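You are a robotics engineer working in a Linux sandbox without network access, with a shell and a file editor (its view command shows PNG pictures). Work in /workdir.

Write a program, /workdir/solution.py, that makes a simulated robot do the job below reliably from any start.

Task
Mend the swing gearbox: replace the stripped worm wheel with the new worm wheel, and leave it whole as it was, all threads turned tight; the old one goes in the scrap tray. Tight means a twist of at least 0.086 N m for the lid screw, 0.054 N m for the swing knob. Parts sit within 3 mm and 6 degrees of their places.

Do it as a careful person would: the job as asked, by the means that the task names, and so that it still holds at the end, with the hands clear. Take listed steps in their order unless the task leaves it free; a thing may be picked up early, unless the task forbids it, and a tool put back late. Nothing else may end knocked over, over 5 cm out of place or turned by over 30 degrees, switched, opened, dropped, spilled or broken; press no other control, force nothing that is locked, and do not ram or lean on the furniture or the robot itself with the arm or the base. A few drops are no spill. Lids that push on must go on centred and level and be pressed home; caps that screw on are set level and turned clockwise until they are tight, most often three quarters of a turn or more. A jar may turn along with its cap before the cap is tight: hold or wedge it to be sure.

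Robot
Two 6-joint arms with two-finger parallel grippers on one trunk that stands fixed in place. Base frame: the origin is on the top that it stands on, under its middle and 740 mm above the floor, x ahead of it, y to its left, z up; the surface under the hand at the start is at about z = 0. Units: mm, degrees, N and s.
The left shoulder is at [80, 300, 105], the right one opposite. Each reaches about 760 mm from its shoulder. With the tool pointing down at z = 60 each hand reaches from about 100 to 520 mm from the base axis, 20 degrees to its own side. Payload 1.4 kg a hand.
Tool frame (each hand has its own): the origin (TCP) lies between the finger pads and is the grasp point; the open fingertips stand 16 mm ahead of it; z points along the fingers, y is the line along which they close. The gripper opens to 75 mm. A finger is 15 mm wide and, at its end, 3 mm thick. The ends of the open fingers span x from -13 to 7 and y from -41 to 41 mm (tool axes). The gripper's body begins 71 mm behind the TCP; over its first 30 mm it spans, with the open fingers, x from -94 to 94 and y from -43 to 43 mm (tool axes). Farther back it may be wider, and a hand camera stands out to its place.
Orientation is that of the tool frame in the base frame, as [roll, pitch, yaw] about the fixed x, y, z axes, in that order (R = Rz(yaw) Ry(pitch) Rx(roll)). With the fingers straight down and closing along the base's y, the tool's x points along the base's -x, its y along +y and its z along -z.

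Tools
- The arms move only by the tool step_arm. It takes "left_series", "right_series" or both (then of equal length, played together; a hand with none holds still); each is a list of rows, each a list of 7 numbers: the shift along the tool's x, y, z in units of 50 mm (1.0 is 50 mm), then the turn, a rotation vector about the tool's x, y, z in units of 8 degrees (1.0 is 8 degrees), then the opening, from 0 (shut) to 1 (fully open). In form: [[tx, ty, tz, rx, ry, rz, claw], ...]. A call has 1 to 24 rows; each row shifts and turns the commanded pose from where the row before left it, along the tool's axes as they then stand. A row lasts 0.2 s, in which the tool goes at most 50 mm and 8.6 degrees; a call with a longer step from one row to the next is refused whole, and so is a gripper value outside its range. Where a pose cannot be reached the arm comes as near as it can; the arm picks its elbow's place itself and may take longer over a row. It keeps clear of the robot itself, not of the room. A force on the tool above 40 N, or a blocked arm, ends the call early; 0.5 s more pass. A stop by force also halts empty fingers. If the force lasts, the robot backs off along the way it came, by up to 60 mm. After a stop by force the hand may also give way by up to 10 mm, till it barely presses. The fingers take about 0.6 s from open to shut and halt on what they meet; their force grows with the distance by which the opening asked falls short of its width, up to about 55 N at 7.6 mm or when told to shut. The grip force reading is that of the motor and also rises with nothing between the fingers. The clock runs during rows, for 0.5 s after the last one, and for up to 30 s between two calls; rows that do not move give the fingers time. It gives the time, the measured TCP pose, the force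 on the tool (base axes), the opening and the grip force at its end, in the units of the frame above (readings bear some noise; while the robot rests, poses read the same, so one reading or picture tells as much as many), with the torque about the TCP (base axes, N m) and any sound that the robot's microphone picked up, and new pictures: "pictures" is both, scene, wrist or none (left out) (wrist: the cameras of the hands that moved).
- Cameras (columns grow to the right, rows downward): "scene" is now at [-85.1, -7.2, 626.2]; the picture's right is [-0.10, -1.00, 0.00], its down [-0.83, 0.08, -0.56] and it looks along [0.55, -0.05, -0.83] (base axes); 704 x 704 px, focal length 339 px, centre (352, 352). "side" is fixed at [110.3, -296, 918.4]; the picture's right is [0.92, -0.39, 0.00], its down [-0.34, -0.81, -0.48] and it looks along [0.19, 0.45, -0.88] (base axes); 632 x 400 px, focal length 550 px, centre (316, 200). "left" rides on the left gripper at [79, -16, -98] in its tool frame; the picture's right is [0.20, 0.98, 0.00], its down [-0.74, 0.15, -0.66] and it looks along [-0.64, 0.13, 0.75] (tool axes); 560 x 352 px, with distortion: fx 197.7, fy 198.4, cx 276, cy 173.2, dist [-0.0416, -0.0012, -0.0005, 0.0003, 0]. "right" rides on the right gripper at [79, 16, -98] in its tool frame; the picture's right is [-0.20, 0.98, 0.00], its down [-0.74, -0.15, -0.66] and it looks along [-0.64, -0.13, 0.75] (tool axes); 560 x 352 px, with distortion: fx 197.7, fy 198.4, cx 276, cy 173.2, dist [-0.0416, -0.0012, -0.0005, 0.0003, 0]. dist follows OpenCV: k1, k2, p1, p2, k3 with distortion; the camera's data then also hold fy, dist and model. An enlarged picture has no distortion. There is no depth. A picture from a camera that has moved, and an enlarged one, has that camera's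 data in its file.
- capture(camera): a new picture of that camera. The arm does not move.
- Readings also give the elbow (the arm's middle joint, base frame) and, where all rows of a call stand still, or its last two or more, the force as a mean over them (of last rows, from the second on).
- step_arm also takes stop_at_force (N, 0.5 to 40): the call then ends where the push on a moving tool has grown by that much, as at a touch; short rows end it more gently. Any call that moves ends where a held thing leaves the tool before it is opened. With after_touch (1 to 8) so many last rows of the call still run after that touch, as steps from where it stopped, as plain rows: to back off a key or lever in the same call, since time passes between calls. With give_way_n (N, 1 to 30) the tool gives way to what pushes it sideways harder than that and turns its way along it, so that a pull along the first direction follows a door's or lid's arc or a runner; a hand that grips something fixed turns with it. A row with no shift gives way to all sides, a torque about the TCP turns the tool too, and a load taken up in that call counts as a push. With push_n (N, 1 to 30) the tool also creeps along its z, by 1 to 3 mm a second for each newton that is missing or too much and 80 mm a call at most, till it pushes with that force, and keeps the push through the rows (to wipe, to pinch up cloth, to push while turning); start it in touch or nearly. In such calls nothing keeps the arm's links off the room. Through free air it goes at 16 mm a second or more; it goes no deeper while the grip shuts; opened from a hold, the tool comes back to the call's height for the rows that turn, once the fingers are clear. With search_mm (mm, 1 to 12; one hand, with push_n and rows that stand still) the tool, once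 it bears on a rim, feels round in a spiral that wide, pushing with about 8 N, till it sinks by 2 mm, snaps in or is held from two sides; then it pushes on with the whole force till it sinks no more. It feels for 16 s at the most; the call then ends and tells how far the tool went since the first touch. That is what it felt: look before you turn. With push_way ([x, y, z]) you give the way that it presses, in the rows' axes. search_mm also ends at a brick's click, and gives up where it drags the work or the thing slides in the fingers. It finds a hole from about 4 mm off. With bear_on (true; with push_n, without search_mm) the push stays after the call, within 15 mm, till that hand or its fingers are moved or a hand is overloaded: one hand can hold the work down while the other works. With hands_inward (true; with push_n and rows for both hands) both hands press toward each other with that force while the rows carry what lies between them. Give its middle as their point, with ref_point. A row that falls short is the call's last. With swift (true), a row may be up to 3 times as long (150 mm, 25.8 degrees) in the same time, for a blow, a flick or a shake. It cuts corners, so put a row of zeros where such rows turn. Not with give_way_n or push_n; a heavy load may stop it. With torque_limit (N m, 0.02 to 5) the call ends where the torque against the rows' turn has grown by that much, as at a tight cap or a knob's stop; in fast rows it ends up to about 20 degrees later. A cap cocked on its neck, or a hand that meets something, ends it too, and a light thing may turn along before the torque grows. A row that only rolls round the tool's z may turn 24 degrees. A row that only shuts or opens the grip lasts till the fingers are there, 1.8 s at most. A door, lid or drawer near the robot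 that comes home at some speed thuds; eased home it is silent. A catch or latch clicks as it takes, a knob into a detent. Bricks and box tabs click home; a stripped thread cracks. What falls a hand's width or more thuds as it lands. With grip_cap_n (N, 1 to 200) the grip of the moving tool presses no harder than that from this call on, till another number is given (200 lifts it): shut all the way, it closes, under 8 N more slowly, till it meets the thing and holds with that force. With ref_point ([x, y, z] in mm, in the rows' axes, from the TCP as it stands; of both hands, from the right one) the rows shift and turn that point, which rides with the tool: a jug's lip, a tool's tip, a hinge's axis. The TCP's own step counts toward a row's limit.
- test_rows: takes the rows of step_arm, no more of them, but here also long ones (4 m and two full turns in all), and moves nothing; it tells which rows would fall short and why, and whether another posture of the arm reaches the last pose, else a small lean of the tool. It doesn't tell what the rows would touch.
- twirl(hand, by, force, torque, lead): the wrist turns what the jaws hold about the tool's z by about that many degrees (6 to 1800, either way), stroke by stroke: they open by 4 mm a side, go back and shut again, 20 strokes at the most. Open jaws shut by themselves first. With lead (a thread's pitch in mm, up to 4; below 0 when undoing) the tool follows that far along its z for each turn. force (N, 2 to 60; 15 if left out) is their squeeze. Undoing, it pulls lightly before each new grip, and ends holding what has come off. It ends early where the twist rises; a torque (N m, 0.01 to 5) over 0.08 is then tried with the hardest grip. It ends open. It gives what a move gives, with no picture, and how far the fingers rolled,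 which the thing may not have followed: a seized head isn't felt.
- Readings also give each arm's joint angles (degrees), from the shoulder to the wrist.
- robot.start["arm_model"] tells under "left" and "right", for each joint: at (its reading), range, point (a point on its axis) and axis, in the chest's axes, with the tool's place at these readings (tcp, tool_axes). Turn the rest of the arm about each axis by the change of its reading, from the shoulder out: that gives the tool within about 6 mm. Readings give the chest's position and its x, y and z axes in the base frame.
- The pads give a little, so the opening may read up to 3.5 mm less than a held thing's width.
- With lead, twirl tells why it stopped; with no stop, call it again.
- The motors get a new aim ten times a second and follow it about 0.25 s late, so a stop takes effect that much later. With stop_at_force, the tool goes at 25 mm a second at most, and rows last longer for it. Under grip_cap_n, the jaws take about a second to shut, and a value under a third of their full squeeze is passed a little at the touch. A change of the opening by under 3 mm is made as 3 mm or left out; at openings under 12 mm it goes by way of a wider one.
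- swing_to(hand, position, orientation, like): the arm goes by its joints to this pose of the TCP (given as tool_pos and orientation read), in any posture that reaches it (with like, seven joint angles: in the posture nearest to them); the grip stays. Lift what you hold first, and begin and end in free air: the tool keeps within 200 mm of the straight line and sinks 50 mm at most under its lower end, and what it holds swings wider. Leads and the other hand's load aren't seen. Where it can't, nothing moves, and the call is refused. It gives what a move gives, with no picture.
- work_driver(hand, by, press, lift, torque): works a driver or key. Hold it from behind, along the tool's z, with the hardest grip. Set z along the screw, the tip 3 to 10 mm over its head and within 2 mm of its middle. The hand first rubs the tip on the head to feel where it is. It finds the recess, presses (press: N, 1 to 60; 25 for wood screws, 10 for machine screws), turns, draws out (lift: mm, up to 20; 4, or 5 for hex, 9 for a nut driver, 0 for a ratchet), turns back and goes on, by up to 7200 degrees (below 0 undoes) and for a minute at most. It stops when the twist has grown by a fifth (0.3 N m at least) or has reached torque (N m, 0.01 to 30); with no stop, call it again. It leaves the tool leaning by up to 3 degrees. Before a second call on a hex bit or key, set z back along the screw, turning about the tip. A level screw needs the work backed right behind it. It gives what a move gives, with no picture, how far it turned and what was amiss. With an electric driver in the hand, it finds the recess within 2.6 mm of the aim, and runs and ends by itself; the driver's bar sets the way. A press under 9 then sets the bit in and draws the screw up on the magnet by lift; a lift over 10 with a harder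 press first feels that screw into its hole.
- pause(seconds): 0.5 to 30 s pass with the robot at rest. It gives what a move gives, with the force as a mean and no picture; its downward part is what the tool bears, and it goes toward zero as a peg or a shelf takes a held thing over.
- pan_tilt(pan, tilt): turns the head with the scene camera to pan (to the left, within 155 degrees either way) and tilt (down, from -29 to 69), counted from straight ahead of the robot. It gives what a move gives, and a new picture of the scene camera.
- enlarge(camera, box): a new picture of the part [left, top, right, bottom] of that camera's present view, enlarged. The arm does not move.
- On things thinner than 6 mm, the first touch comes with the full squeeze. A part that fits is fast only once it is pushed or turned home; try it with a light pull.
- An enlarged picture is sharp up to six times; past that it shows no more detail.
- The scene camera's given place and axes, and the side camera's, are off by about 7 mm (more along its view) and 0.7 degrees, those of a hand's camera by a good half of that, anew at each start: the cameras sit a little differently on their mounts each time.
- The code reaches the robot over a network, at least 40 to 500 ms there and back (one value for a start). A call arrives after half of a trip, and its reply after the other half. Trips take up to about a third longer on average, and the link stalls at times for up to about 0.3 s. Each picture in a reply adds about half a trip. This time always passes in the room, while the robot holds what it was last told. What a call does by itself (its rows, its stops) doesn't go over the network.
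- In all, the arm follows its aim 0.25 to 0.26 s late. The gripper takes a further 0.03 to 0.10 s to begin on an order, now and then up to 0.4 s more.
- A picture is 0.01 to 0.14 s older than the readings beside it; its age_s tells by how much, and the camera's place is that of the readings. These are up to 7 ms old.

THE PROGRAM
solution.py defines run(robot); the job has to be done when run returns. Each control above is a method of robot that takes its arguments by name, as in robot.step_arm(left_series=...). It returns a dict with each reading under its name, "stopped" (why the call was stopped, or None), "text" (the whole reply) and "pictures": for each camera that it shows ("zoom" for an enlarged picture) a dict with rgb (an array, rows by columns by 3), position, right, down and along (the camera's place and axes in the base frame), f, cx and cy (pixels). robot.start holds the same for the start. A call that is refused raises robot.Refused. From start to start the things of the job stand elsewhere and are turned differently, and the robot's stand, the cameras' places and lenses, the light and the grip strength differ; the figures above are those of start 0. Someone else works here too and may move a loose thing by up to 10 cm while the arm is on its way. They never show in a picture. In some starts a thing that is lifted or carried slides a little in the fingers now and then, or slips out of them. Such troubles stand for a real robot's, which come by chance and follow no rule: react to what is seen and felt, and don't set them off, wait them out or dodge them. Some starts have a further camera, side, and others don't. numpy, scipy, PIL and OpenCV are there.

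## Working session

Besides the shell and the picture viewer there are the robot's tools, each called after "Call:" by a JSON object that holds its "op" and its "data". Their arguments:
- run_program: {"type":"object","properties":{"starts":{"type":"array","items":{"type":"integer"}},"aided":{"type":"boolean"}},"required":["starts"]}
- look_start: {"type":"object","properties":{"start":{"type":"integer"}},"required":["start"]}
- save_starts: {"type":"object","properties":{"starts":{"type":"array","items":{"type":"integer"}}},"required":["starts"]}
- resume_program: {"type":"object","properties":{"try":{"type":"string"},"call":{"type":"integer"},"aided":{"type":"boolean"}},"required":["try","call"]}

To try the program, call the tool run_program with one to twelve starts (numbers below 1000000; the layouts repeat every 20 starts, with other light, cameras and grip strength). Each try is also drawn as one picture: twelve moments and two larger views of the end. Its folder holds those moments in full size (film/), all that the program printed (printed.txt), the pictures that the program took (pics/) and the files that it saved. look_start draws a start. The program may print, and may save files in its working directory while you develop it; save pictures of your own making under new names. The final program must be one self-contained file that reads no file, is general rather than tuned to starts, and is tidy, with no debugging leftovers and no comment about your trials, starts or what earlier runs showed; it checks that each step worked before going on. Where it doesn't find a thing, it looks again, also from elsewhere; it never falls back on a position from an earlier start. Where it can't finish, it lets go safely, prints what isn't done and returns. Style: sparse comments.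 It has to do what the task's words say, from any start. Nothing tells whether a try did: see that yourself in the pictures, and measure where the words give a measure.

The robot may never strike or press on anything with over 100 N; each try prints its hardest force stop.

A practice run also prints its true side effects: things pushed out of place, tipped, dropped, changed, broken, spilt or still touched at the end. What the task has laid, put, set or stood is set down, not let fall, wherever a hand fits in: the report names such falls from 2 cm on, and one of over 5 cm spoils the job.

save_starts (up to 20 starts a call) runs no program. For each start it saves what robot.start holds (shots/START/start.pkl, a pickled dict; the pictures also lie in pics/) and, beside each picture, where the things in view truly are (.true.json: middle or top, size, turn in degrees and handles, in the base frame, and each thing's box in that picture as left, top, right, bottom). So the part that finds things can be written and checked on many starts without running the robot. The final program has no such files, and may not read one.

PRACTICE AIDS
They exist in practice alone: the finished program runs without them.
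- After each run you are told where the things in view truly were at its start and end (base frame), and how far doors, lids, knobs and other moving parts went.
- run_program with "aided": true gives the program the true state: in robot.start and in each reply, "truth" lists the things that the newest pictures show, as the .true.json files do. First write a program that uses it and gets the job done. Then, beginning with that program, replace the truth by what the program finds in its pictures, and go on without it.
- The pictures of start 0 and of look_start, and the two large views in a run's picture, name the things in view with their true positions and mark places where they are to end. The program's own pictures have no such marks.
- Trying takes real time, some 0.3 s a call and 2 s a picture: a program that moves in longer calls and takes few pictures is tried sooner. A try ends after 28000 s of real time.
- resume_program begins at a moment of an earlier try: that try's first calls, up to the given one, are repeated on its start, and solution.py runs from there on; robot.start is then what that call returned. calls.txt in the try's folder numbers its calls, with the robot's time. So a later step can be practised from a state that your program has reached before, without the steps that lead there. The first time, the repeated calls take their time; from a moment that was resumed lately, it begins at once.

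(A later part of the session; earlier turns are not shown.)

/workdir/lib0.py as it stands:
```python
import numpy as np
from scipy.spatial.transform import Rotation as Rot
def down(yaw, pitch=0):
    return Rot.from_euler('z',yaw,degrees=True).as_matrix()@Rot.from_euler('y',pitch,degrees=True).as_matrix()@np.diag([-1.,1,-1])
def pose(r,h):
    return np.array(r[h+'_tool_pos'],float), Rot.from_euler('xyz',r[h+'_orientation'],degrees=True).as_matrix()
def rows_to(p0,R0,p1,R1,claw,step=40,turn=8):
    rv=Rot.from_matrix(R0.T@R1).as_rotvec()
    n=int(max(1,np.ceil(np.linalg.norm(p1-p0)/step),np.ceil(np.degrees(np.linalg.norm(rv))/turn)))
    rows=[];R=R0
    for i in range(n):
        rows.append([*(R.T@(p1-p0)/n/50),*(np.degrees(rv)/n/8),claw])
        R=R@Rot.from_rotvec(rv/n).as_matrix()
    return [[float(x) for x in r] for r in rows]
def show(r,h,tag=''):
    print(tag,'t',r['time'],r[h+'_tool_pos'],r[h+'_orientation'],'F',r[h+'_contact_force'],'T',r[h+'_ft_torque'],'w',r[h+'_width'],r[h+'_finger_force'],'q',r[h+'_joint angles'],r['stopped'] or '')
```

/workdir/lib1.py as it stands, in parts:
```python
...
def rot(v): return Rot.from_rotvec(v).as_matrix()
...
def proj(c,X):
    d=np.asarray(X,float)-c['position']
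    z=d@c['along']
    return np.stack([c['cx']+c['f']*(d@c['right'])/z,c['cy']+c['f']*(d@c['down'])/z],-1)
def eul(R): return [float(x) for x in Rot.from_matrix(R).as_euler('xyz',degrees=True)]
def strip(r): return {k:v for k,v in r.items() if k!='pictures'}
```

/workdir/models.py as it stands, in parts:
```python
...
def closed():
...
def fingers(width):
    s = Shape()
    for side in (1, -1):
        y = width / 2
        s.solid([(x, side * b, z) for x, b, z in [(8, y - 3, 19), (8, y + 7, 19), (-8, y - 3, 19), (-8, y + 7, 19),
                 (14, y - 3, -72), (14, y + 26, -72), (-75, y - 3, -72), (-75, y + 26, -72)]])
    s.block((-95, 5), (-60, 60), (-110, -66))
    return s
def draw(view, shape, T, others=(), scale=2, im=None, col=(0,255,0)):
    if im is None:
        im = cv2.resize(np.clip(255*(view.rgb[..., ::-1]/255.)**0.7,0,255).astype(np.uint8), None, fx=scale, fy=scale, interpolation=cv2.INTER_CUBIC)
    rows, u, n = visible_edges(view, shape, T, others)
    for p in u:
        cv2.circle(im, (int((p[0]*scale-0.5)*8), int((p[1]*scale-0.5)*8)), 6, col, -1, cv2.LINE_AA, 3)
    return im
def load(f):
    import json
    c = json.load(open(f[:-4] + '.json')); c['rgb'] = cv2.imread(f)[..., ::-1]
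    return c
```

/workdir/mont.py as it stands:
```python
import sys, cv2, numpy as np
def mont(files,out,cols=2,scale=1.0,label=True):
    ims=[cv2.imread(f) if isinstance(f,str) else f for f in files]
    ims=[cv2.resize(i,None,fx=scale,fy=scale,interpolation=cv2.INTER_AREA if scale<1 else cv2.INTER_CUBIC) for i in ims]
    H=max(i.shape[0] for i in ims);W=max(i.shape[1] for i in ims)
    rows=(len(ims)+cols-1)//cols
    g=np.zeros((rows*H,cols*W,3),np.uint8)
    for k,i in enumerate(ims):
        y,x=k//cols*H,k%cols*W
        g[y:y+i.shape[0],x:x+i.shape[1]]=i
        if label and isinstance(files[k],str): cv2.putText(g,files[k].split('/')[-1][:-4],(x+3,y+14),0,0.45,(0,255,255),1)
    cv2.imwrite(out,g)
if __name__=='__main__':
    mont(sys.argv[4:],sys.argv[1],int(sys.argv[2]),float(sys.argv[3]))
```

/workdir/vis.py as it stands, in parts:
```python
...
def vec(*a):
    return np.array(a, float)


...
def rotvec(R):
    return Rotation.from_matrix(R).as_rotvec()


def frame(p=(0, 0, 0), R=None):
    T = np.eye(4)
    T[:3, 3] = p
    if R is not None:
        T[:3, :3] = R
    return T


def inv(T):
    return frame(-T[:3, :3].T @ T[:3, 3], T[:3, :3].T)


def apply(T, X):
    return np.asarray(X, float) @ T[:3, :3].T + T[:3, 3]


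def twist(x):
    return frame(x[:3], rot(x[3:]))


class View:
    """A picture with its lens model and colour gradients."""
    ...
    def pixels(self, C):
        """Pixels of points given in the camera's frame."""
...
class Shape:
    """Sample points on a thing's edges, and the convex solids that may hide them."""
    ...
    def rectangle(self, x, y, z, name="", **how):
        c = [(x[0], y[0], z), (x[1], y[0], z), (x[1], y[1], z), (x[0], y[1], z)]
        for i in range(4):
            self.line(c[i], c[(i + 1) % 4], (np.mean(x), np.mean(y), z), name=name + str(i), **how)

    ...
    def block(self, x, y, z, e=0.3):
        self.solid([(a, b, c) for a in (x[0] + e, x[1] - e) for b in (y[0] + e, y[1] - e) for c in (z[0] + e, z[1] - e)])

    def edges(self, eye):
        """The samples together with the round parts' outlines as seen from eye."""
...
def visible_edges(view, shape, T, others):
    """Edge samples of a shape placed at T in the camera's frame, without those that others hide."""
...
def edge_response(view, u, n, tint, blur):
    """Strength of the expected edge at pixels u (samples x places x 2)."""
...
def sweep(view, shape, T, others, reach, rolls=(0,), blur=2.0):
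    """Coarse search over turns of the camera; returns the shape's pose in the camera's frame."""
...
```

View /workdir/pics/m.png

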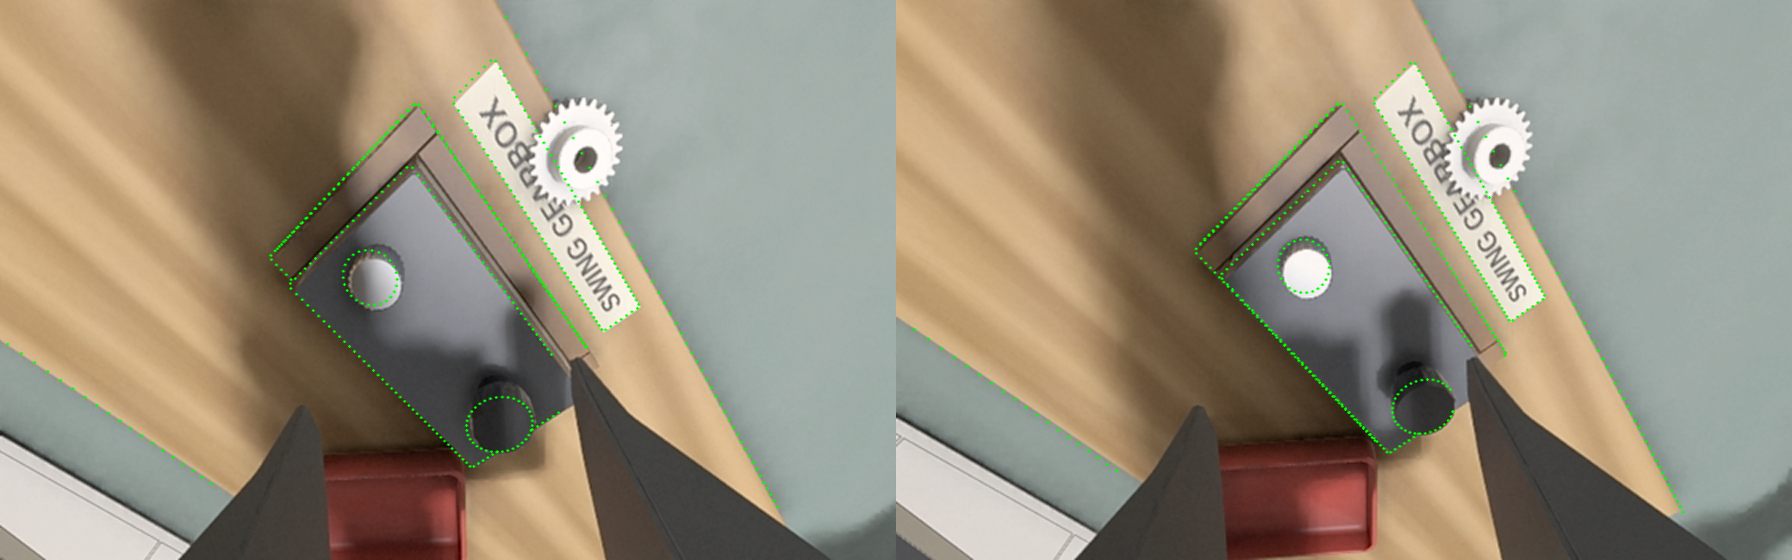

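```bash
cd /workdir; cat > solution.py <<'EOF'
import sys
sys.path.insert(0,'/workdir')
from lib1 import *
def run(robot):
    r=robot.start; L=[]
    G=np.array([t['centre'] for t in r['truth'] if t['name']=='gearbox lid'][0])*[1,1,0]
    sc=r['pictures']['scene']
    u=proj(sc,G+[0,-40,30]); z=robot.enlarge(camera='scene',box=[u[0]-65,u[1]-65,u[0]+65,u[1]+65]); L.append(dict(kind='scene',pic=z['pictures']['zoom']))
    sd=r['pictures']['side']
    u=proj(sd,G+[0,-40,30]); z=robot.enlarge(camera='side',box=[u[0]-95,u[1]-60,u[0]+95,u[1]+60]); L.append(dict(kind='side',pic=z['pictures']['zoom']))
    for h,s in (('right',1),('left',-1)):
        home=pose(robot.start,h)
        poses=[((0,24,130),90),((0,24,130),45),((0,24,130),0),((0,-38,130),130),((0,-38,130),60),((-25,-130,110),90),((-25,-130,110),20),((70,-100,110),90),((70,60,110),60),((0,0,160),90)] if h=='right' else [((0,40,130),-90),((0,40,130),-40),((0,140,110),-60)]
        for d,yaw in poses:
            p=G+d; b=np.array([60,-300*s,0]); rad=(p-b)*[1,1,0]; n=np.linalg.norm(rad)
            lean=max(0,(n-370)*0.2+max(0,d[2]-130)*0.2)
            R=rot(np.cross(rad/n,[0,0,1])*np.radians(lean))@down(yaw)
            try: r=robot.swing_to(hand=h,position=list(p),orientation=eul(R))
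            except robot.Refused as e: print('refused',d,yaw,e); continue
            robot.pause(seconds=0.5)
            r=robot.pause(seconds=0.5)
            c=robot.capture(camera=h)
            L.append(dict(kind='view',h=h,r=strip(r),pic=c['pictures'][h]))
        r=robot.swing_to(hand=h,position=[250,-290*s,120],orientation=eul(down(0)))
        for w in (1,0.6,0.3,0):
            r=robot.step_arm(**{h+'_series':[[0,0,0,0,0,0,w]]*5})
            z=robot.enlarge(camera=h,box=[176,110,376,236] if w>0.5 else [211,120,341,202])
            L.append(dict(kind='finger',h=h,r=strip(r),pic=z['pictures']['zoom']))
        r=robot.step_arm(**{h+'_series':[[0,0,0,0,0,0,1]]})
    pickle.dump(dict(G=G,start=strip(robot.start),L=L),open('data.pkl','wb'))
EOF
```

```text
(no output)
```

Call:
{"op": "run_program", "data": {"starts": [0,7,9,11,12,15], "aided": true}}

```text
start 0: the program ran to its end; ended at 75 s after 74 calls; force stops 0; side effects: none; picture: runs/009_start0/film.png
truly, at the start (base frame, mm): new worm wheel middle [198.0, -11.0, 23.0], turned 170.0 degrees; gearbox lid middle [270.0, 5.0, 43.0], turned -90.0 degrees; lid screw middle [270.0, -33.0, 55.0], turned -90.0 degrees; swing knob middle [267.0, 29.0, 69.0], turned -90.0 degrees; scrap top [373.0, 68.0, 16.0], turned 143.0 degrees; scrap tray middle [373.0, 68.0, 23.0], turned 143.0 degrees; gearbox housing middle [270.0, 12.0, 40.0], turned -90.0 degrees; gearbox board middle [315.0, 5.0, 13.0], turned -90.0 degrees; gearbox leaflet middle [595.0, 5.0, 133.0], turned -90.0 degrees
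truly, at the end (base frame, mm): new worm wheel middle [198.0, -11.0, 23.0], turned 170.0 degrees; gearbox lid middle [270.0, 5.0, 43.0], turned -90.0 degrees; lid screw middle [270.0, -33.0, 55.0], turned -90.0 degrees; swing knob middle [267.0, 29.0, 69.0], turned -90.0 degrees; scrap top [373.0, 68.0, 16.0], turned 143.0 degrees; scrap tray middle [373.0, 68.0, 23.0], turned 143.0 degrees; gearbox housing middle [270.0, 12.0, 40.0], turned -90.0 degrees; gearbox board middle [315.0, 5.0, 13.0], turned -90.0 degrees; gearbox leaflet middle [595.0, 5.0, 133.0], turned -90.0 degrees

start 7: the program ran to its end; ended at 76 s after 74 calls; force stops 0; side effects: none; picture: runs/009_start7/film.png
truly, at the start (base frame, mm): new worm wheel middle [192.0, 71.0, 23.0], turned -81.0 degrees; gearbox lid middle [220.0, -95.0, 43.0], turned -90.0 degrees; lid screw middle [220.0, -133.0, 55.0], turned -90.0 degrees; swing knob middle [217.0, -71.0, 69.0], turned -90.0 degrees; scrap top [325.0, -19.0, 16.0], turned -46.0 degrees; gearbox leaflet middle [545.0, -95.0, 133.0], turned -90.0 degrees; gearbox board middle [265.0, -95.0, 13.0], turned -90.0 degrees; gearbox housing middle [220.0, -88.0, 40.0], turned -90.0 degrees; scrap tray middle [325.0, -19.0, 23.0], turned -46.0 degrees
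truly, at the end (base frame, mm): new worm wheel middle [192.0, 71.0, 23.0], turned -81.0 degrees; gearbox lid middle [220.0, -95.0, 43.0], turned -90.0 degrees; lid screw middle [220.0, -133.0, 55.0], turned -90.0 degrees; swing knob middle [217.0, -71.0, 69.0], turned -90.0 degrees; scrap top [325.0, -19.0, 16.0], turned -46.0 degrees; gearbox housing middle [220.0, -88.0, 40.0], turned -90.0 degrees; gearbox board middle [265.0, -95.0, 13.0], turned -90.0 degrees; scrap tray middle [325.0, -19.0, 23.0], turned -46.0 degrees; gearbox leaflet middle [545.0, -95.0, 133.0], turned -90.0 degrees

start 9: the program ran to its end; ended at 78 s after 74 calls; force stops 0; side effects: none; picture: runs/009_start9/film.png
truly, at the start (base frame, mm): new worm wheel middle [223.0, -33.0, 23.0], turned -128.0 degrees; gearbox lid middle [270.0, -145.0, 43.0], turned -90.0 degrees; lid screw middle [270.0, -183.0, 55.0], turned -90.0 degrees; swing knob middle [267.0, -121.0, 69.0], turned -90.0 degrees; scrap top [371.0, 1.0, 16.0], turned 70.0 degrees; gearbox board middle [315.0, -145.0, 13.0], turned -90.0 degrees; gearbox housing middle [270.0, -138.0, 40.0], turned -90.0 degrees; gearbox leaflet middle [595.0, -145.0, 133.0], turned -90.0 degrees; scrap tray middle [371.0, 1.0, 23.0], turned 70.0 degrees
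truly, at the end (base frame, mm): new worm wheel middle [223.0, -33.0, 23.0], turned -128.0 degrees; gearbox lid middle [270.0, -145.0, 43.0], turned -90.0 degrees; lid screw middle [270.0, -183.0, 55.0], turned -90.0 degrees; swing knob middle [267.0, -121.0, 69.0], turned -90.0 degrees; scrap top [371.0, 1.0, 16.0], turned 70.0 degrees; gearbox housing middle [270.0, -138.0, 40.0], turned -90.0 degrees; gearbox board middle [315.0, -145.0, 13.0], turned -90.0 degrees; scrap tray middle [371.0, 1.0, 23.0], turned 70.0 degrees; gearbox leaflet middle [595.0, -145.0, 133.0], turned -90.0 degrees

start 11: the program ran to its end; ended at 69 s after 74 calls; force stops 0; side effects: none; picture: runs/009_start11/film.png
truly, at the start (base frame, mm): new worm wheel middle [200.0, 3.0, 23.0], turned 131.0 degrees; gearbox lid middle [270.0, -45.0, 43.0], turned -90.0 degrees; lid screw middle [270.0, -83.0, 55.0], turned -90.0 degrees; swing knob middle [267.0, -21.0, 69.0], turned -90.0 degrees; scrap top [375.0, 125.0, 16.0], turned -90.0 degrees; scrap tray middle [375.0, 125.0, 23.0], turned -90.0 degrees; gearbox board middle [315.0, -45.0, 13.0], turned -90.0 degrees; gearbox housing middle [270.0, -38.0, 40.0], turned -90.0 degrees; gearbox leaflet middle [595.0, -45.0, 133.0], turned -90.0 degrees
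truly, at the end (base frame, mm): new worm wheel middle [200.0, 3.0, 23.0], turned 131.0 degrees; gearbox lid middle [270.0, -45.0, 43.0], turned -90.0 degrees; lid screw middle [270.0, -83.0, 55.0], turned -90.0 degrees; swing knob middle [267.0, -21.0, 69.0], turned -90.0 degrees; scrap top [375.0, 125.0, 16.0], turned -90.0 degrees; scrap tray middle [375.0, 125.0, 23.0], turned -90.0 degrees; gearbox housing middle [270.0, -38.0, 40.0], turned -90.0 degrees; gearbox board middle [315.0, -45.0, 13.0], turned -90.0 degrees; gearbox leaflet middle [595.0, -45.0, 133.0], turned -90.0 degrees

start 12: the program ran to its end; ended at 69 s after 74 calls; force stops 0; side effects: none; picture: runs/009_start12/film.png
truly, at the start (base frame, mm): new worm wheel middle [202.0, 88.0, 23.0], turned 139.0 degrees; gearbox lid middle [220.0, -95.0, 43.0], turned -90.0 degrees; lid screw middle [220.0, -133.0, 55.0], turned -90.0 degrees; swing knob middle [217.0, -71.0, 69.0], turned -90.0 degrees; scrap top [316.0, 56.0, 16.0], turned 167.0 degrees; gearbox leaflet middle [545.0, -78.0, 133.0], turned -89.0 degrees; gearbox board middle [265.0, -95.0, 13.0], turned -90.0 degrees; gearbox housing middle [220.0, -88.0, 40.0], turned -90.0 degrees; scrap tray middle [316.0, 56.0, 23.0], turned 167.0 degrees
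truly, at the end (base frame, mm): new worm wheel middle [202.0, 88.0, 23.0], turned 139.0 degrees; gearbox lid middle [220.0, -95.0, 43.0], turned -90.0 degrees; lid screw middle [220.0, -133.0, 55.0], turned -90.0 degrees; swing knob middle [217.0, -71.0, 69.0], turned -90.0 degrees; scrap top [316.0, 56.0, 16.0], turned 167.0 degrees; gearbox housing middle [220.0, -88.0, 40.0], turned -90.0 degrees; gearbox board middle [265.0, -95.0, 13.0], turned -90.0 degrees; scrap tray middle [316.0, 56.0, 23.0], turned 167.0 degrees; gearbox leaflet middle [545.0, -78.0, 133.0], turned -89.0 degrees

start 15: the program ran to its end; ended at 72 s after 74 calls; force stops 0; side effects: none; picture: runs/009_start15/film.png
truly, at the start (base frame, mm): new worm wheel middle [237.0, 103.0, 23.0], turned -91.0 degrees; gearbox lid middle [270.0, -95.0, 43.0], turned -90.0 degrees; lid screw middle [270.0, -133.0, 55.0], turned -90.0 degrees; swing knob middle [267.0, -71.0, 69.0], turned -90.0 degrees; scrap top [373.0, -83.0, 16.0], turned -97.0 degrees; scrap tray middle [373.0, -83.0, 23.0], turned -97.0 degrees; gearbox board middle [315.0, -95.0, 13.0], turned -90.0 degrees; gearbox housing middle [270.0, -88.0, 40.0], turned -90.0 degrees; gearbox leaflet middle [595.0, -95.0, 133.0], turned -90.0 degrees
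truly, at the end (base frame, mm): new worm wheel middle [237.0, 103.0, 23.0], turned -91.0 degrees; gearbox lid middle [270.0, -95.0, 43.0], turned -90.0 degrees; lid screw middle [270.0, -133.0, 55.0], turned -90.0 degrees; swing knob middle [267.0, -71.0, 69.0], turned -90.0 degrees; scrap top [373.0, -83.0, 16.0], turned -97.0 degrees; gearbox housing middle [270.0, -88.0, 40.0], turned -90.0 degrees; gearbox board middle [315.0, -95.0, 13.0], turned -90.0 degrees; scrap tray middle [373.0, -83.0, 23.0], turned -97.0 degrees; gearbox leaflet middle [595.0, -95.0, 133.0], turned -90.0 degrees
```

```bash
cd /workdir; cat > t6.py <<'EOF'
import pickle,numpy as np
from mont import mont
D=pickle.load(open('runs/009_start7/data.pkl','rb'))
mont([np.ascontiguousarray(l['pic']['rgb'][...,::-1]) for l in D['L'] if l['kind'] in('view','finger')][:14],'pics/m.png',3)
EOF
python3 t6.py
```

```text
(no output)
```

View /workdir/pics/m.png

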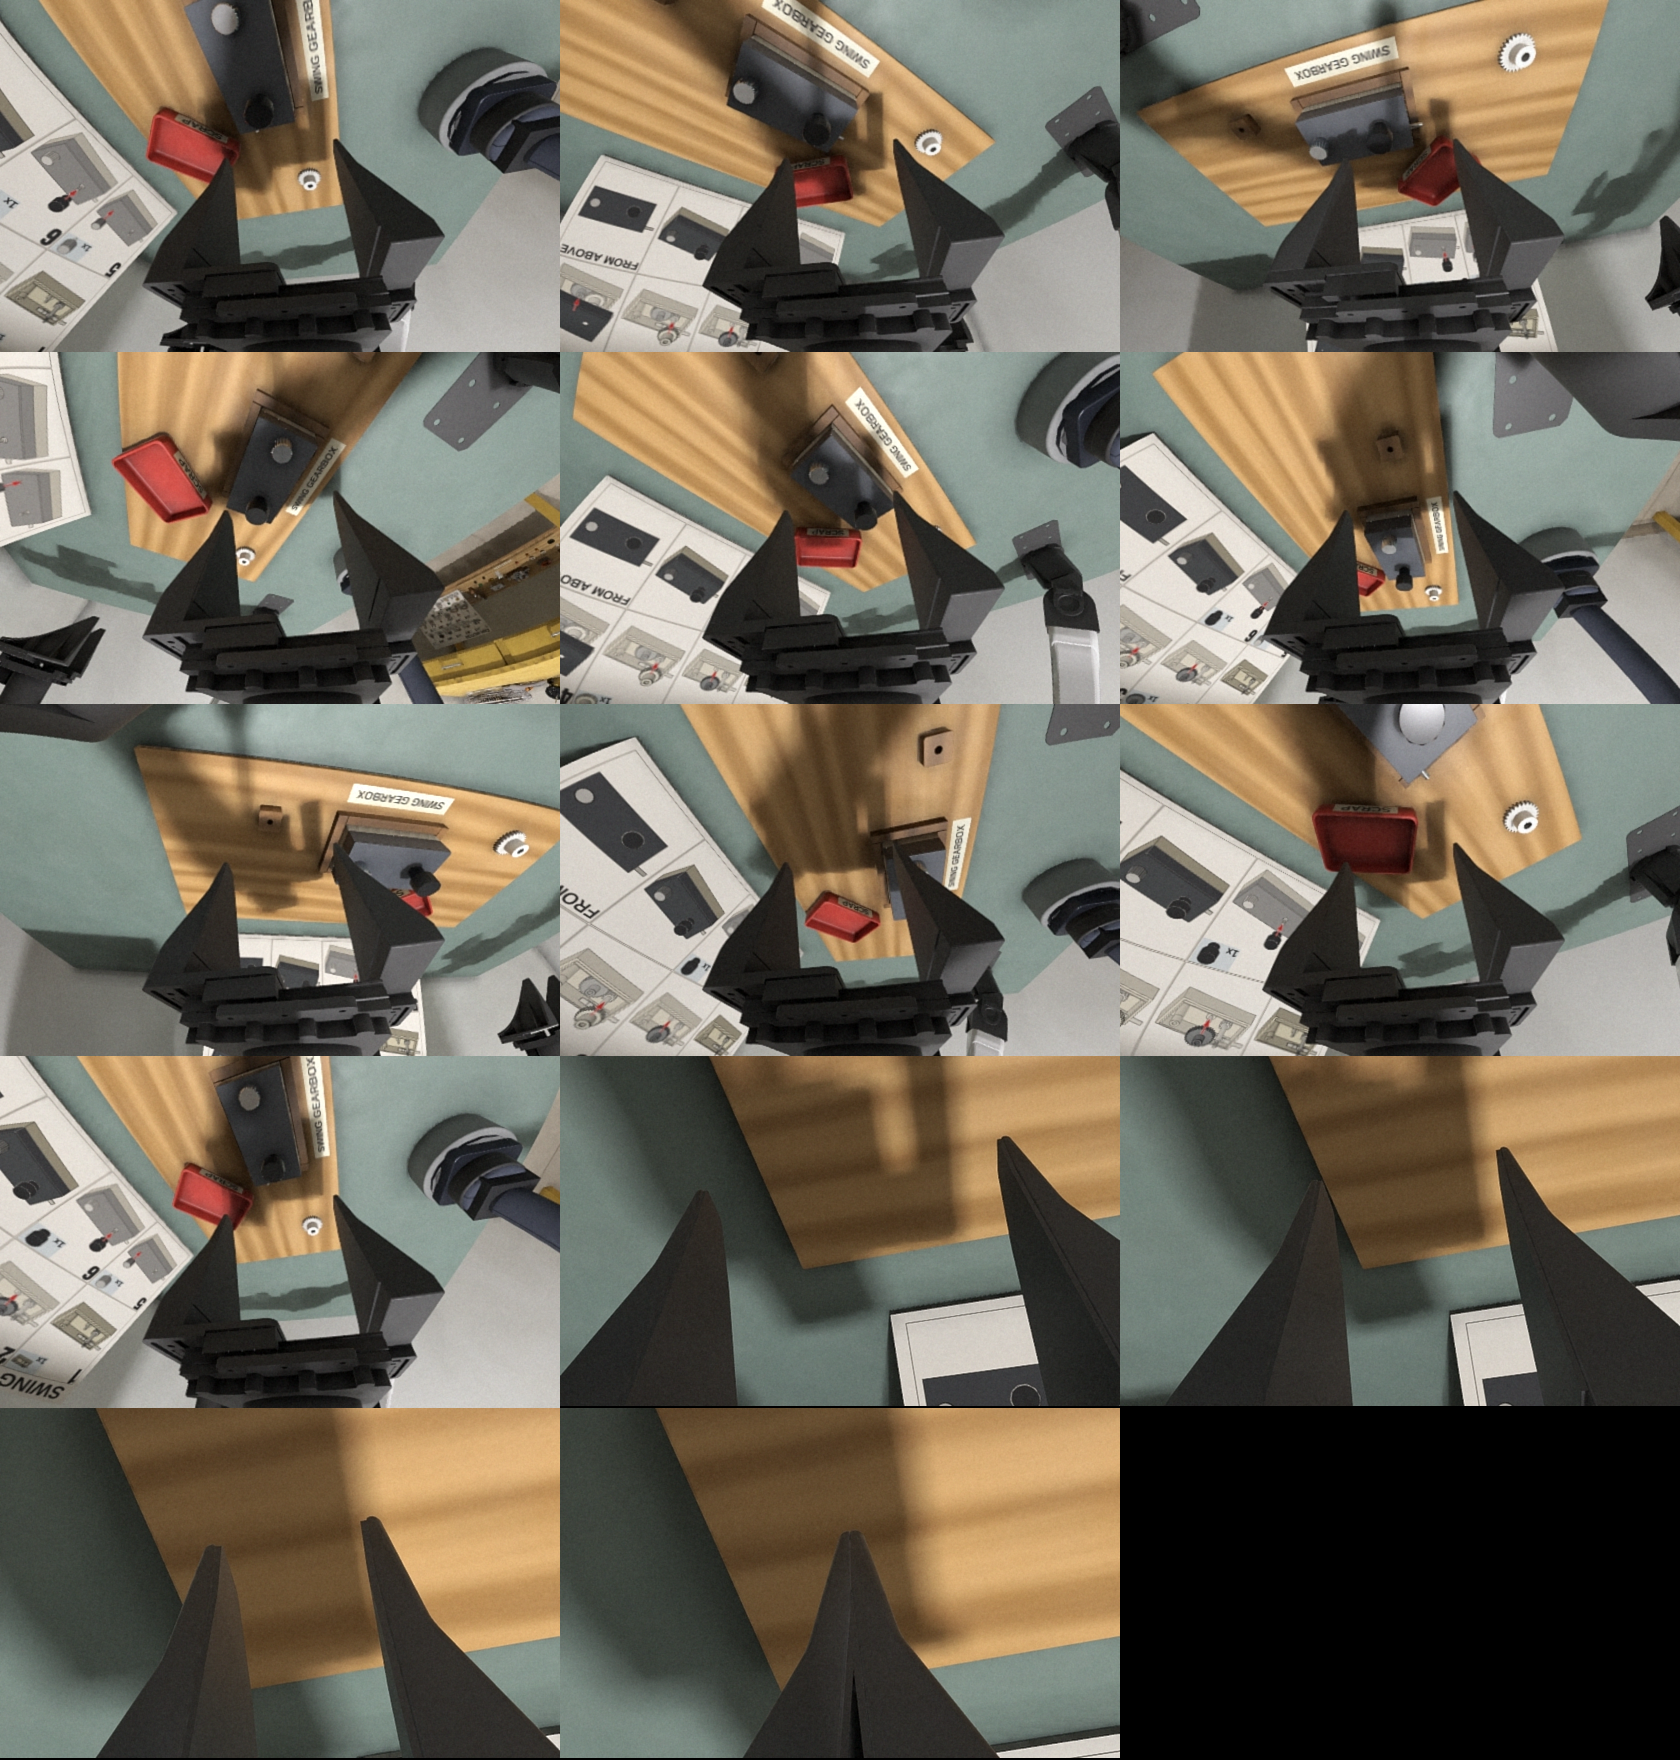

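```bash
cd /workdir; cat > bundle.py <<'EOF'
from models import *
import scipy.sparse as sp
def bundle(items, build, g0, gsd, npose, psd, p0=None, reaches=(8,5,3,2.5,2.5), floor=0.035, verbose=True, gstep=0.02):
    """items: (view, A, pose index, key, others); shape in camera = A @ twist(pose) ; build(g,key)->Shape"""
    g=np.array(g0,float); P=np.zeros((npose,6)) if p0 is None else p0.copy(); ng=len(g)
    psd=np.r_[psd[:3],np.radians(psd[3:])]
    h=vec(0.01,0.01,0.01,1e-4,1e-4,1e-4)
    for r in reaches:
        cache={}
        def get(k,key):
            if (k,key) not in cache: cache[k,key]=build(g+(gstep*np.eye(ng)[k] if k>=0 else 0),key)
            return cache[k,key]
        Js=[];PL=[];ST=[];W=[];NM=[]
        for view,A,pi,key,others in items:
            S=get(-1,key); Tf=(lambda x:A(twist(x))) if callable(A) else (lambda x:A@twist(x)); T=Tf(P[pi])
            rows,u,n=visible_edges(view,S,T,others)
            if len(rows)<3: continue
            eye=inv(T)[:3,3]; allr=S.edges(eye)
            idx=np.array([np.abs(allr[:,:3]-x).sum(1).argmin() for x in rows[:,:3]])
            steps=np.arange(-r,r+0.01,0.5)
            a,b=edge_response(view,u[:,None]+steps[:,None]*n[:,None],n,rows[:,9:12],1.0)
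            mid,lo,hi=a[:,1:-1],a[:,:-2],a[:,2:]
            power=np.where((mid>=lo)&(mid>hi)&(mid>floor)&(mid>1.5*b[:,1:-1]),mid,0)
            place=steps[1:-1]+0.25*(lo-hi)/np.minimum(lo-2*mid+hi,-1e-6)
            best=np.argsort(-power,1)[:,:3]
            ST.append(np.minimum(np.take_along_axis(power,best,1)/(5*floor),1));PL.append(np.clip(np.take_along_axis(place,best,1),-r,r));W.append(rows[:,12])
            NM+=[S.names[int(k)] if k>=0 else 'tube' for k in rows[:,13]]
            Jm=np.zeros((len(rows),ng+6*npose))
            for k in range(ng):
                X=get(k,key).edges(eye)
                if len(X)!=len(allr): continue
                Jm[:,k]=((view.pixels(apply(T,X[idx,:3]))-u)*n).sum(1)/gstep
            for k in range(6):
                Jm[:,ng+6*pi+k]=((view.pixels(apply(Tf(P[pi]+h*np.eye(6)[k]),rows[:,:3]))-u)*n).sum(1)/h[k]
            Js.append(sp.csr_matrix(Jm))
        Jm=sp.vstack(Js).tocsr();PL=np.vstack(PL);ST=np.vstack(ST);W=np.concatenate(W);NM=np.array(NM)
        sd=np.r_[gsd,np.tile(psd,npose)];x0=np.r_[g-g0,P.ravel()];dx=np.zeros(len(sd))
        for s in np.geomspace(r/2,max(0.6,r/5),8):
            miss=PL-(Jm@dx)[:,None]
            p=ST*np.exp(-0.5*(miss/s)**2);w=W[:,None]*p/(p.sum(1,keepdims=True)+0.3)/(4*s*s)
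            H=(Jm.T@sp.diags(w.sum(1))@Jm).toarray()+np.diag(1/sd**2)
            dx+=np.linalg.solve(H,Jm.T@(w*miss).sum(1)-(x0+dx)/sd**2)
        g+=dx[:ng];P+=dx[ng:].reshape(-1,6)
        miss=PL-(Jm@dx)[:,None];miss=np.where(ST>0,miss,99);m=np.take_along_axis(miss,np.abs(miss).argmin(1)[:,None],1)[:,0]
        if verbose: print('reach',r,'share',(np.abs(m)<1).mean().round(3),'rms',np.sqrt((m[np.abs(m)<1]**2).mean()).round(3))
    if verbose:
        print('; '.join(f"{n} {(NM==n).sum()} {(np.abs(m[NM==n])<1).mean():.2f} {np.median(m[(NM==n)&(np.abs(m)<2)]) if ((NM==n)&(np.abs(m)<2)).any() else 9:.2f}" for n in dict.fromkeys(NM)))
    return g,P,np.sqrt(np.diag(np.linalg.inv(H)))[:ng]
EOF
cat > t7.py <<'EOF'
from bundle import *
from lib1 import pose
import pickle,glob
np.set_printoptions(precision=2,suppress=True,linewidth=200)
D=pickle.load(open('runs/009_start7/data.pkl','rb'))
F=[l for l in D['L'] if l['kind']=='finger']
def bp(l,u,ax,val):
    v=View(l['pic']);p,R=pose(l['r'],l['h']);M=inv(frame(p,R))@v.told
    d=M[:3,:3]@np.r_[(vec(*u)-v.c)/v.f,1];return M[:3,3]+d*(val-M[ax,3])/d[ax]
l=F[0];w=l['r']['right_width'];print([x['r'][x['h']+'_width'] for x in F])
v=View(l['pic']);print(inv(frame(*pose(l['r'],'right')))@v.told)
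for n,u in dict(A=(707,1191),B=(720,1216),C=(737,1405)).items(): print(n,bp(l,(u[0]-560,u[1]-1056),1,-w/2))
for n,u in dict(A=(998,1139),B=(998,1172),C=(1053,1405)).items(): print(n,bp(l,(u[0]-560,u[1]-1056),1,w/2))
for n,u in dict(D=(697,1192),E=(652,1269),F=(562,1376),D2=(1010,1138),E2=(1063,1199),F2=(1119,1240)).items(): print(n,bp(l,(u[0]-560,u[1]-1056),0,5))
EOF
python3 t7.py
```

```text
[75.0, 45.0, 23.0, 0.0, 75.0, 45.0, 23.0, 0.0]
[[ -0.2   -0.74  -0.64  78.48]
 [  0.98  -0.15  -0.13  16.91]
 [  0.    -0.66   0.75 -98.83]
 [  0.     0.     0.     1.  ]]
A [ -2.06 -37.5   21.39]
B [-11.97 -37.5   22.32]
C [-45.17 -37.5  -18.81]
A [11.18 37.5   2.25]
B [ 1.88 37.5   2.98]
C [-20.12  37.5  -42.89]
D [  5.   -35.47  11.17]
E [  5.   -40.22 -15.33]
F [  5.   -50.8  -40.98]
D2 [ 5.   42.05 11.09]
E2 [  5.    46.69 -13.43]
F2 [  5.    52.33 -26.86]
```

```bash
cd /workdir; cat > t8.py <<'EOF'
from bundle import *
from lib1 import pose
from mont import mont
import pickle,glob
np.set_printoptions(precision=2,suppress=True,linewidth=200)
def build(g,key):
    w,cy=key
    s=Shape(1.0)
    A=(g[0],0,g[1]);B=(g[2],0,g[3]);C=(g[4],0,-25);Dd=(g[5],g[6],g[7]);E=(g[8],g[9],g[10]);F=(g[11],g[12],-35);G=(g[13],0,-10)
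    for side in (1,-1):
        P=lambda p:vec(p[0],side*(w/2+p[1]),p[2])
        inner=P((0,2,-10))
        def L(a,b,n,name,wt=1,inn=inner):
            t=np.linspace(0.15,0.85,n)[:,None] if n<8 else np.linspace(0.05,0.95,n)[:,None]
            s.add(P(a)+t*(P(b)-P(a)),P(b)-P(a),inn,DARK,wt,name)
        gap=w/2-side*cy
        if w>5 and gap>6:
            L(B,C,25,'BC',inn=P((0,8,-10)));L(A,B,4,'AB',inn=P((0,8,0)))
        if w>5 and gap<-3: L(A,G,15,'AG',inn=P((0,8,-10)))
        L(A,Dd,3,'AD',3)
        if gap>-6: L(Dd,E,16,'DE',inn=P((0,-5,0)));L(E,F,14,'EF',inn=P((0,-5,-20)))
    return s
g0=vec(3,14,-5,15,-30,3,2.7,14,5,6.5,-14,5,14,5)
items=[];P0=[];k=0
for f in sorted(glob.glob('runs/009_*/data.pkl')):
    D=pickle.load(open(f,'rb'))
    for h in('right','left'):
        its=[]
        for l in D['L']:
            if l['kind']=='finger' and l['h']==h:
                v=View(l['pic']);M=inv(frame(*pose(l['r'],h)))@v.told
                its.append((v,inv(M),k,(l['r'][h+'_width'],round(M[1,3])),[]))
        v,A,_,key,_=its[0];S=build(g0,key)
        T=sweep(v,S,A,[],36,blur=3.0)
        x=(T@[0,0,10,1]-A@[0,0,10,1])[:3]; st=frame(A[:3,:3].T@x)
        T,sh,_=fit([(v,A,[])],S,st,(3,3,3,.3,.3,.3),reach=12,rounds=4)
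        P0.append(np.r_[T[:3,3],rotvec(T[:3,:3])]);items+=its;k+=1
g,P,sd=bundle(items,build,g0,np.full(14,3.0),k,(2.5,2.5,2.5,.25,.25,.25),np.array(P0),reaches=(12,8,6,4,3,2.5,2.5))
print(g);print(sd);print(np.c_[P[:,:3],np.degrees(P[:,3:])]);print(P.mean(0))
ims=[]
for v,A,pi,key,_ in items[8:14]:
    ims.append(draw(v,build(g,key),A@twist(P[pi]),scale=1.1))
mont(ims,'pics/m.png',3)
EOF
python3 t8.py
```

```text
reach 12 share 0.566 rms 0.544
reach 8 share 0.754 rms 0.505
reach 6 share 0.783 rms 0.478
reach 4 share 0.789 rms 0.456
reach 3 share 0.783 rms 0.434
reach 2.5 share 0.785 rms 0.431
reach 2.5 share 0.786 rms 0.43
BC 1230 0.71 -0.05; AB 220 0.86 0.06; AD 288 0.59 -0.03; DE 1344 0.84 0.03; EF 1033 0.87 0.01; AG 180 0.69 0.33
[  4.84  13.93  -6.86  14.13 -36.22   5.11   2.68  14.59   5.4    7.57 -13.25   5.83  16.39   6.12]
[0.62 0.66 0.63 0.66 0.78 0.61 0.03 0.65 0.61 0.04 0.65 0.62 0.27 0.83]
[[ 2.83  0.8   1.86 -0.04  0.47 -0.02]
 [-3.59 -2.24  3.14  0.02 -0.12 -0.32]
 [-1.75 -2.   -2.32 -0.31 -0.08  0.13]
 [ 0.65  1.26  1.12  0.31  0.   -0.53]
 [-3.9  -2.19  0.22  0.19  0.09 -0.15]
 [ 2.46  1.4  -4.56 -0.28  0.02  0.2 ]
 [-2.88 -0.15 -3.82 -0.2  -0.49 -0.08]
 [ 2.24  3.16  4.31 -0.01  0.16  0.52]
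 [-3.12  2.84  2.16  0.4  -0.1   0.08]
 [ 1.88  0.98  2.12  0.25 -0.04 -0.27]
 [-2.11  4.17  0.92 -0.13 -0.1   0.12]
 [ 6.06  0.93 -1.   -0.16  0.22 -0.19]]
[-0.1   0.75  0.35  0.    0.   -0.  ]
```

View /workdir/pics/m.png

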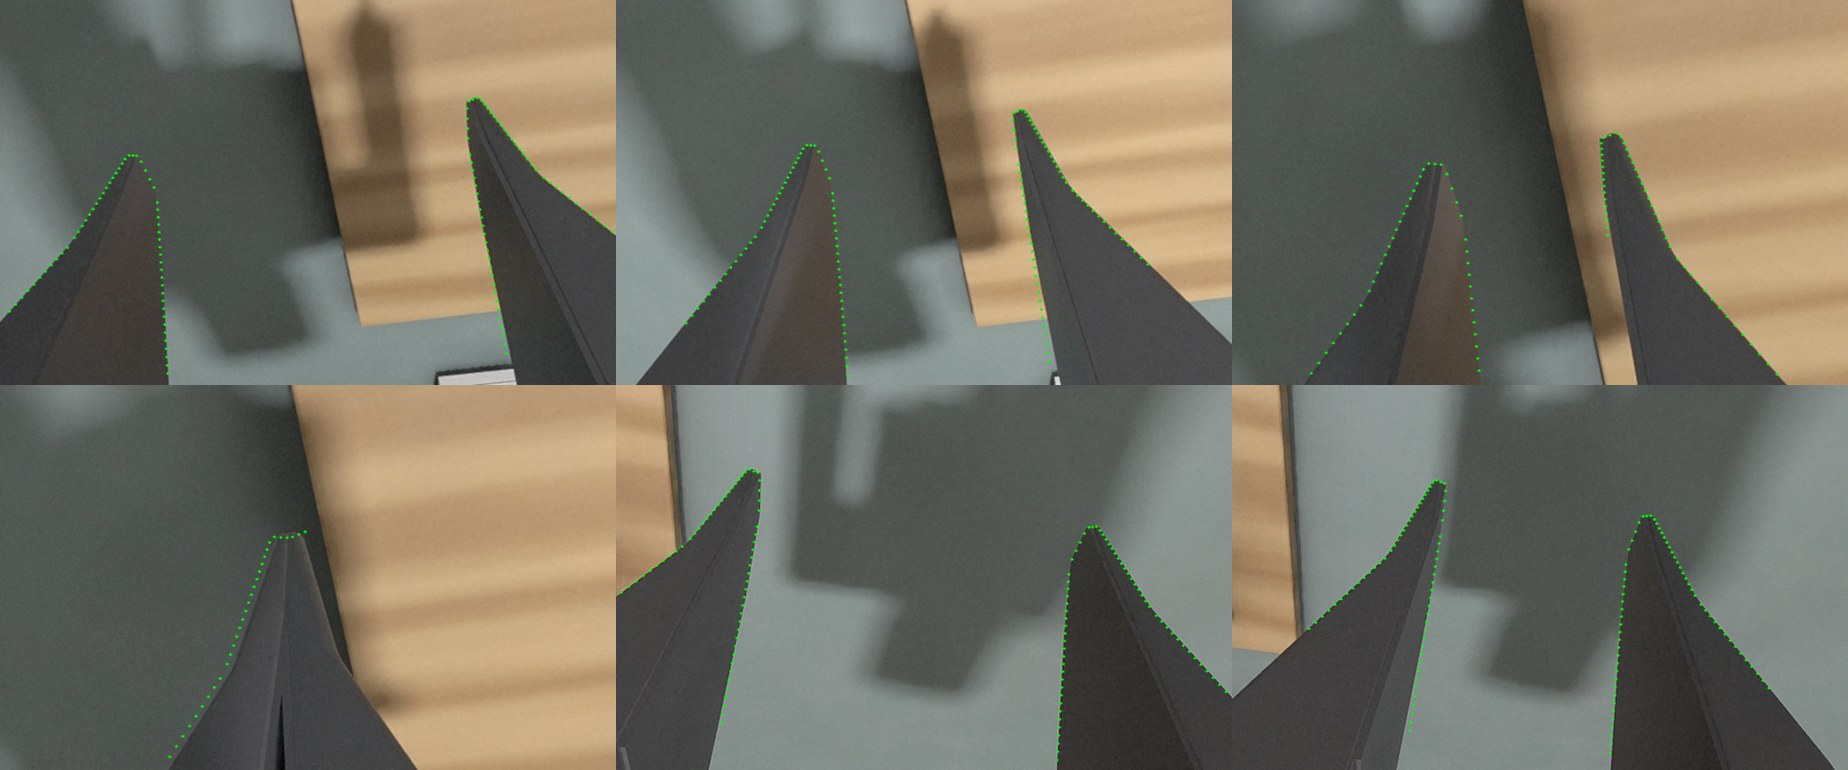

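```bash
cd /workdir; python3 - <<'EOF'
s=open('t8.py').read()
s=s.replace("C=(g[4],0,-25)","C=(g[4],g[14],-25)").replace("B=(g[2],0,g[3])","B=(g[2],g[15],g[3])").replace("G=(g[13],0,-10)","G=(g[13],g[16],-10)").replace("A=(g[0],0,g[1])","A=(g[0],g[17],g[1])")
s=s.replace("g0=vec(3,14,-5,15,-30,3,2.7,14,5,6.5,-14,5,14,5)","g0=vec(4.84,13.93,-6.86,14.13,-36.22,5.11,2.68,14.59,5.4,7.57,-13.25,5.83,16.39,6.12,0.5,0,0.3,0)")
s=s.replace("np.full(14,3.0)","np.r_[np.full(14,5.0),1,.3,1,.3]").replace("l['h']==h:","l['h']==h and l['r'][h+'_width']>5:")
s=s.replace("g,P,sd=bundle","""for n in range(20):
    if n in (0,7,9,11,12,15): continue
    d=pickle.load(open(f'shots/{n}/start.pkl','rb'))
    for h in('right','left'):
        v=View(d['pictures'][h]);M=inv(frame(*pose(d,h)))@v.told;A=inv(M);key=(75,round(M[1,3]));S=build(g0,key)
        T=sweep(v,S,A,[],12,blur=1.5)
        x=(T@[0,0,10,1]-A@[0,0,10,1])[:3]; st=frame(A[:3,:3].T@x)
        T,sh,_=fit([(v,A,[])],S,st,(3,3,3,.3,.3,.3),reach=5,rounds=4)
        if sh>0.6: P0.append(np.r_[T[:3,3],rotvec(T[:3,:3])]);items.append((v,A,k,key,[]));k+=1
print(k)
g,P,sd=bundle""").replace("reaches=(12,8,6,4,3,2.5,2.5)","reaches=(6,4,3,2.5,2.5,2.5)").replace("print(np.c_[P[:,:3],np.degrees(P[:,3:])]);","print(P[:,:3].std(0),np.degrees(P[:,3:]).std(0));pickle.dump(P[:12],open('mounts.pkl','wb'));")
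open('t8.py','w').write(s)
EOF
python3 t8.py
cat > t9.py <<'EOF'
from bundle import *
from lib1 import pose
from mont import mont
import pickle,glob,time
np.set_printoptions(precision=2,suppress=True,linewidth=200)
def landmarks():
    s = Shape(2.5)
    s.rectangle((-75, 165), (-250, 250), 12, tint=WOOD, step=8, name='board')
    s.rectangle((-66, -48), (-55, 55), 12, tint=(0.2, 0.5, 1), name='label')
    s.block((-38.5, 38.5), (-62.5, 62.5), (12, 22));s.block((-28, 28), (-52, 52), (12, 53))
    return s
S=closed();S0=landmarks();out=[];ims=[]
for f in sorted(glob.glob('runs/009_*/data.pkl')):
    D=pickle.load(open(f,'rb'));G=frame(D['G'])
    for l in D['L']:
        if l['kind']=='finger': continue
        v=View(l['pic']);t0=time.time()
        if l['kind']=='view':
            W=frame(*pose(l['r'],l['h']));M=inv(W)@v.told;oth=[(fingers(75),inv(M))]
            T=sweep(v,S0,inv(v.told)@G,oth,30,(-6,-3,0,3,6),2.0)
            T,sh,cov=fit([(v,np.eye(4),oth)],S0,T,(12,12,12,4,4,4),reach=16,rounds=4)
            T,sh,cov=fit([(v,np.eye(4),oth)],S,T,(3,3,3,1,1,1),reach=4,rounds=3)
            Wt=G@inv(T)@inv(M)
            print(f[9:16],l['h'][0],round(sh,2),Wt[:3,3]-W[:3,3],np.degrees(rotvec(Wt[:3,:3]@W[:3,:3].T)),round(time.time()-t0,2)) if '7' in f or '15' in f else 0
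            if '7' in f: ims.append(draw(v,S,T,oth,1.1))
        else:
            oth=[]
            T=sweep(v,S,inv(v.told)@G,oth,60,(-1,0,1),3.0)
            T,sh,cov=fit([(v,np.eye(4),oth)],S,T,(5,5,8,.7,.7,.7),reach=8,rounds=4)
            print(f[9:16],l['kind'],round(sh,2))
        out.append((f,l,T,oth,sh))
pickle.dump(out,open('fits.pkl','wb'))
mont(ims[:9],'pics/m.png',3)
EOF
python3 t9.py
```

```text
38
reach 6 share 0.906 rms 0.4
reach 4 share 0.91 rms 0.376
reach 3 share 0.91 rms 0.363
reach 2.5 share 0.91 rms 0.363
reach 2.5 share 0.91 rms 0.361
reach 2.5 share 0.91 rms 0.362
BC 2495 0.87 -0.03; AB 428 0.81 -0.05; AD 372 0.74 0.02; DE 1984 0.96 -0.04; EF 1614 0.98 0.00; AG 180 0.83 0.07
[  5.02  14.16  -7.6   13.32 -40.9    5.19   2.68  15.03   5.45   7.57 -12.76   5.86  16.6    6.02   1.34  -0.22   0.25  -0.18]
[0.42 0.44 0.45 0.46 0.6  0.41 0.03 0.42 0.4  0.04 0.43 0.41 0.19 1.17 0.06 0.05 0.06 0.03]
[3.74 2.27 3.73] [0.18 0.13 0.19]
[-0.03 -0.06  0.03 -0.    0.   -0.  ]
start0/ scene 0.74
start0/ side 0.84
start11 scene 0.76
start11 side 0.86
start12 scene 0.82
start12 side 0.85
start15 scene 0.76
start15 side 0.79
start15 r 0.87 [ 1.69 -4.05 -5.28] [-2.93 -2.42  2.93] 0.14
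start15 r 0.89 [-1.29 -3.38 -6.14] [-3.06 -1.92  2.9 ] 0.16
start15 r 0.9 [-4.07 -1.37 -7.73] [-2.97 -1.3   3.17] 0.19
start15 r 0.74 [ 4.78 -3.78 -3.49] [-2.9  -2.66  2.67] 0.16
start15 r 0.87 [-0.02 -3.84 -4.51] [-3.22 -1.89  3.03] 0.18
start15 r 0.89 [ 2.73 -5.49 -2.69] [-3.13 -1.61  2.95] 0.16
start15 r 0.84 [-1.67 -4.68 -4.48] [-3.07 -0.48  3.41] 0.18
start15 r 0.76 [ 2.13 -5.42 -2.57] [-3.21 -1.42  2.62] 0.11
start15 r 0.9 [-0.86 -3.48 -5.41] [-3.29 -1.76  2.83] 0.08
start15 r 0.83 [ 2.07 -4.4  -4.95] [-2.92 -2.52  2.66] 0.14
start15 l 0.76 [-19.29 -13.25   2.79] [-4.94  0.63  1.5 ] 0.13
start15 l 0.81 [-15.13 -15.85   4.17] [-4.83 -0.25  1.72] 0.18
start15 l 0.84 [-13.32 -14.7    1.34] [-4.91 -0.74  2.28] 0.15
start7/ scene 0.79
start7/ side 0.87
start7/ r 0.89 [-12.41  11.92  -1.8 ] [ 2.67 -2.22 -2.43] 0.12
start7/ r 0.88 [-12.6   11.97  -2.09] [ 2.72 -2.48 -2.57] 0.15
start7/ r 0.87 [-12.49  13.47  -0.78] [ 2.82 -2.98 -2.23] 0.18
start7/ r 0.84 [-8.11 11.96  2.46] [ 2.53 -2.44 -2.86] 0.16
start7/ r 0.82 [-10.29  10.54  -0.81] [ 2.57 -2.82 -2.42] 0.17
start7/ r 0.85 [-6.74  7.68  2.15] [ 2.51 -3.13 -2.6 ] 0.16
start7/ r 0.82 [-5.91  5.64  0.62] [ 2.05 -3.8  -2.03] 0.18
start7/ r 0.76 [-4.01  4.55  2.13] [ 1.91 -3.64 -2.77] 0.11
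start7/ r 0.8 [-10.83   9.59  -1.72] [ 2.62 -2.57 -2.52] 0.08
start7/ r 0.85 [-12.79  12.29  -1.27] [ 2.91 -2.54 -2.7 ] 0.14
start7/ l 0.77 [ 0.84 -0.72 -2.72] [ 1.35 -0.43 -2.43] 0.13
start7/ l 0.86 [ 1.33  0.27 -2.91] [ 1.47 -0.32 -2.41] 0.17
start7/ l 0.91 [ 1.11 -0.06 -1.56] [ 1.06 -0.05 -2.28] 0.15
start9/ scene 0.82
start9/ side 0.83
```

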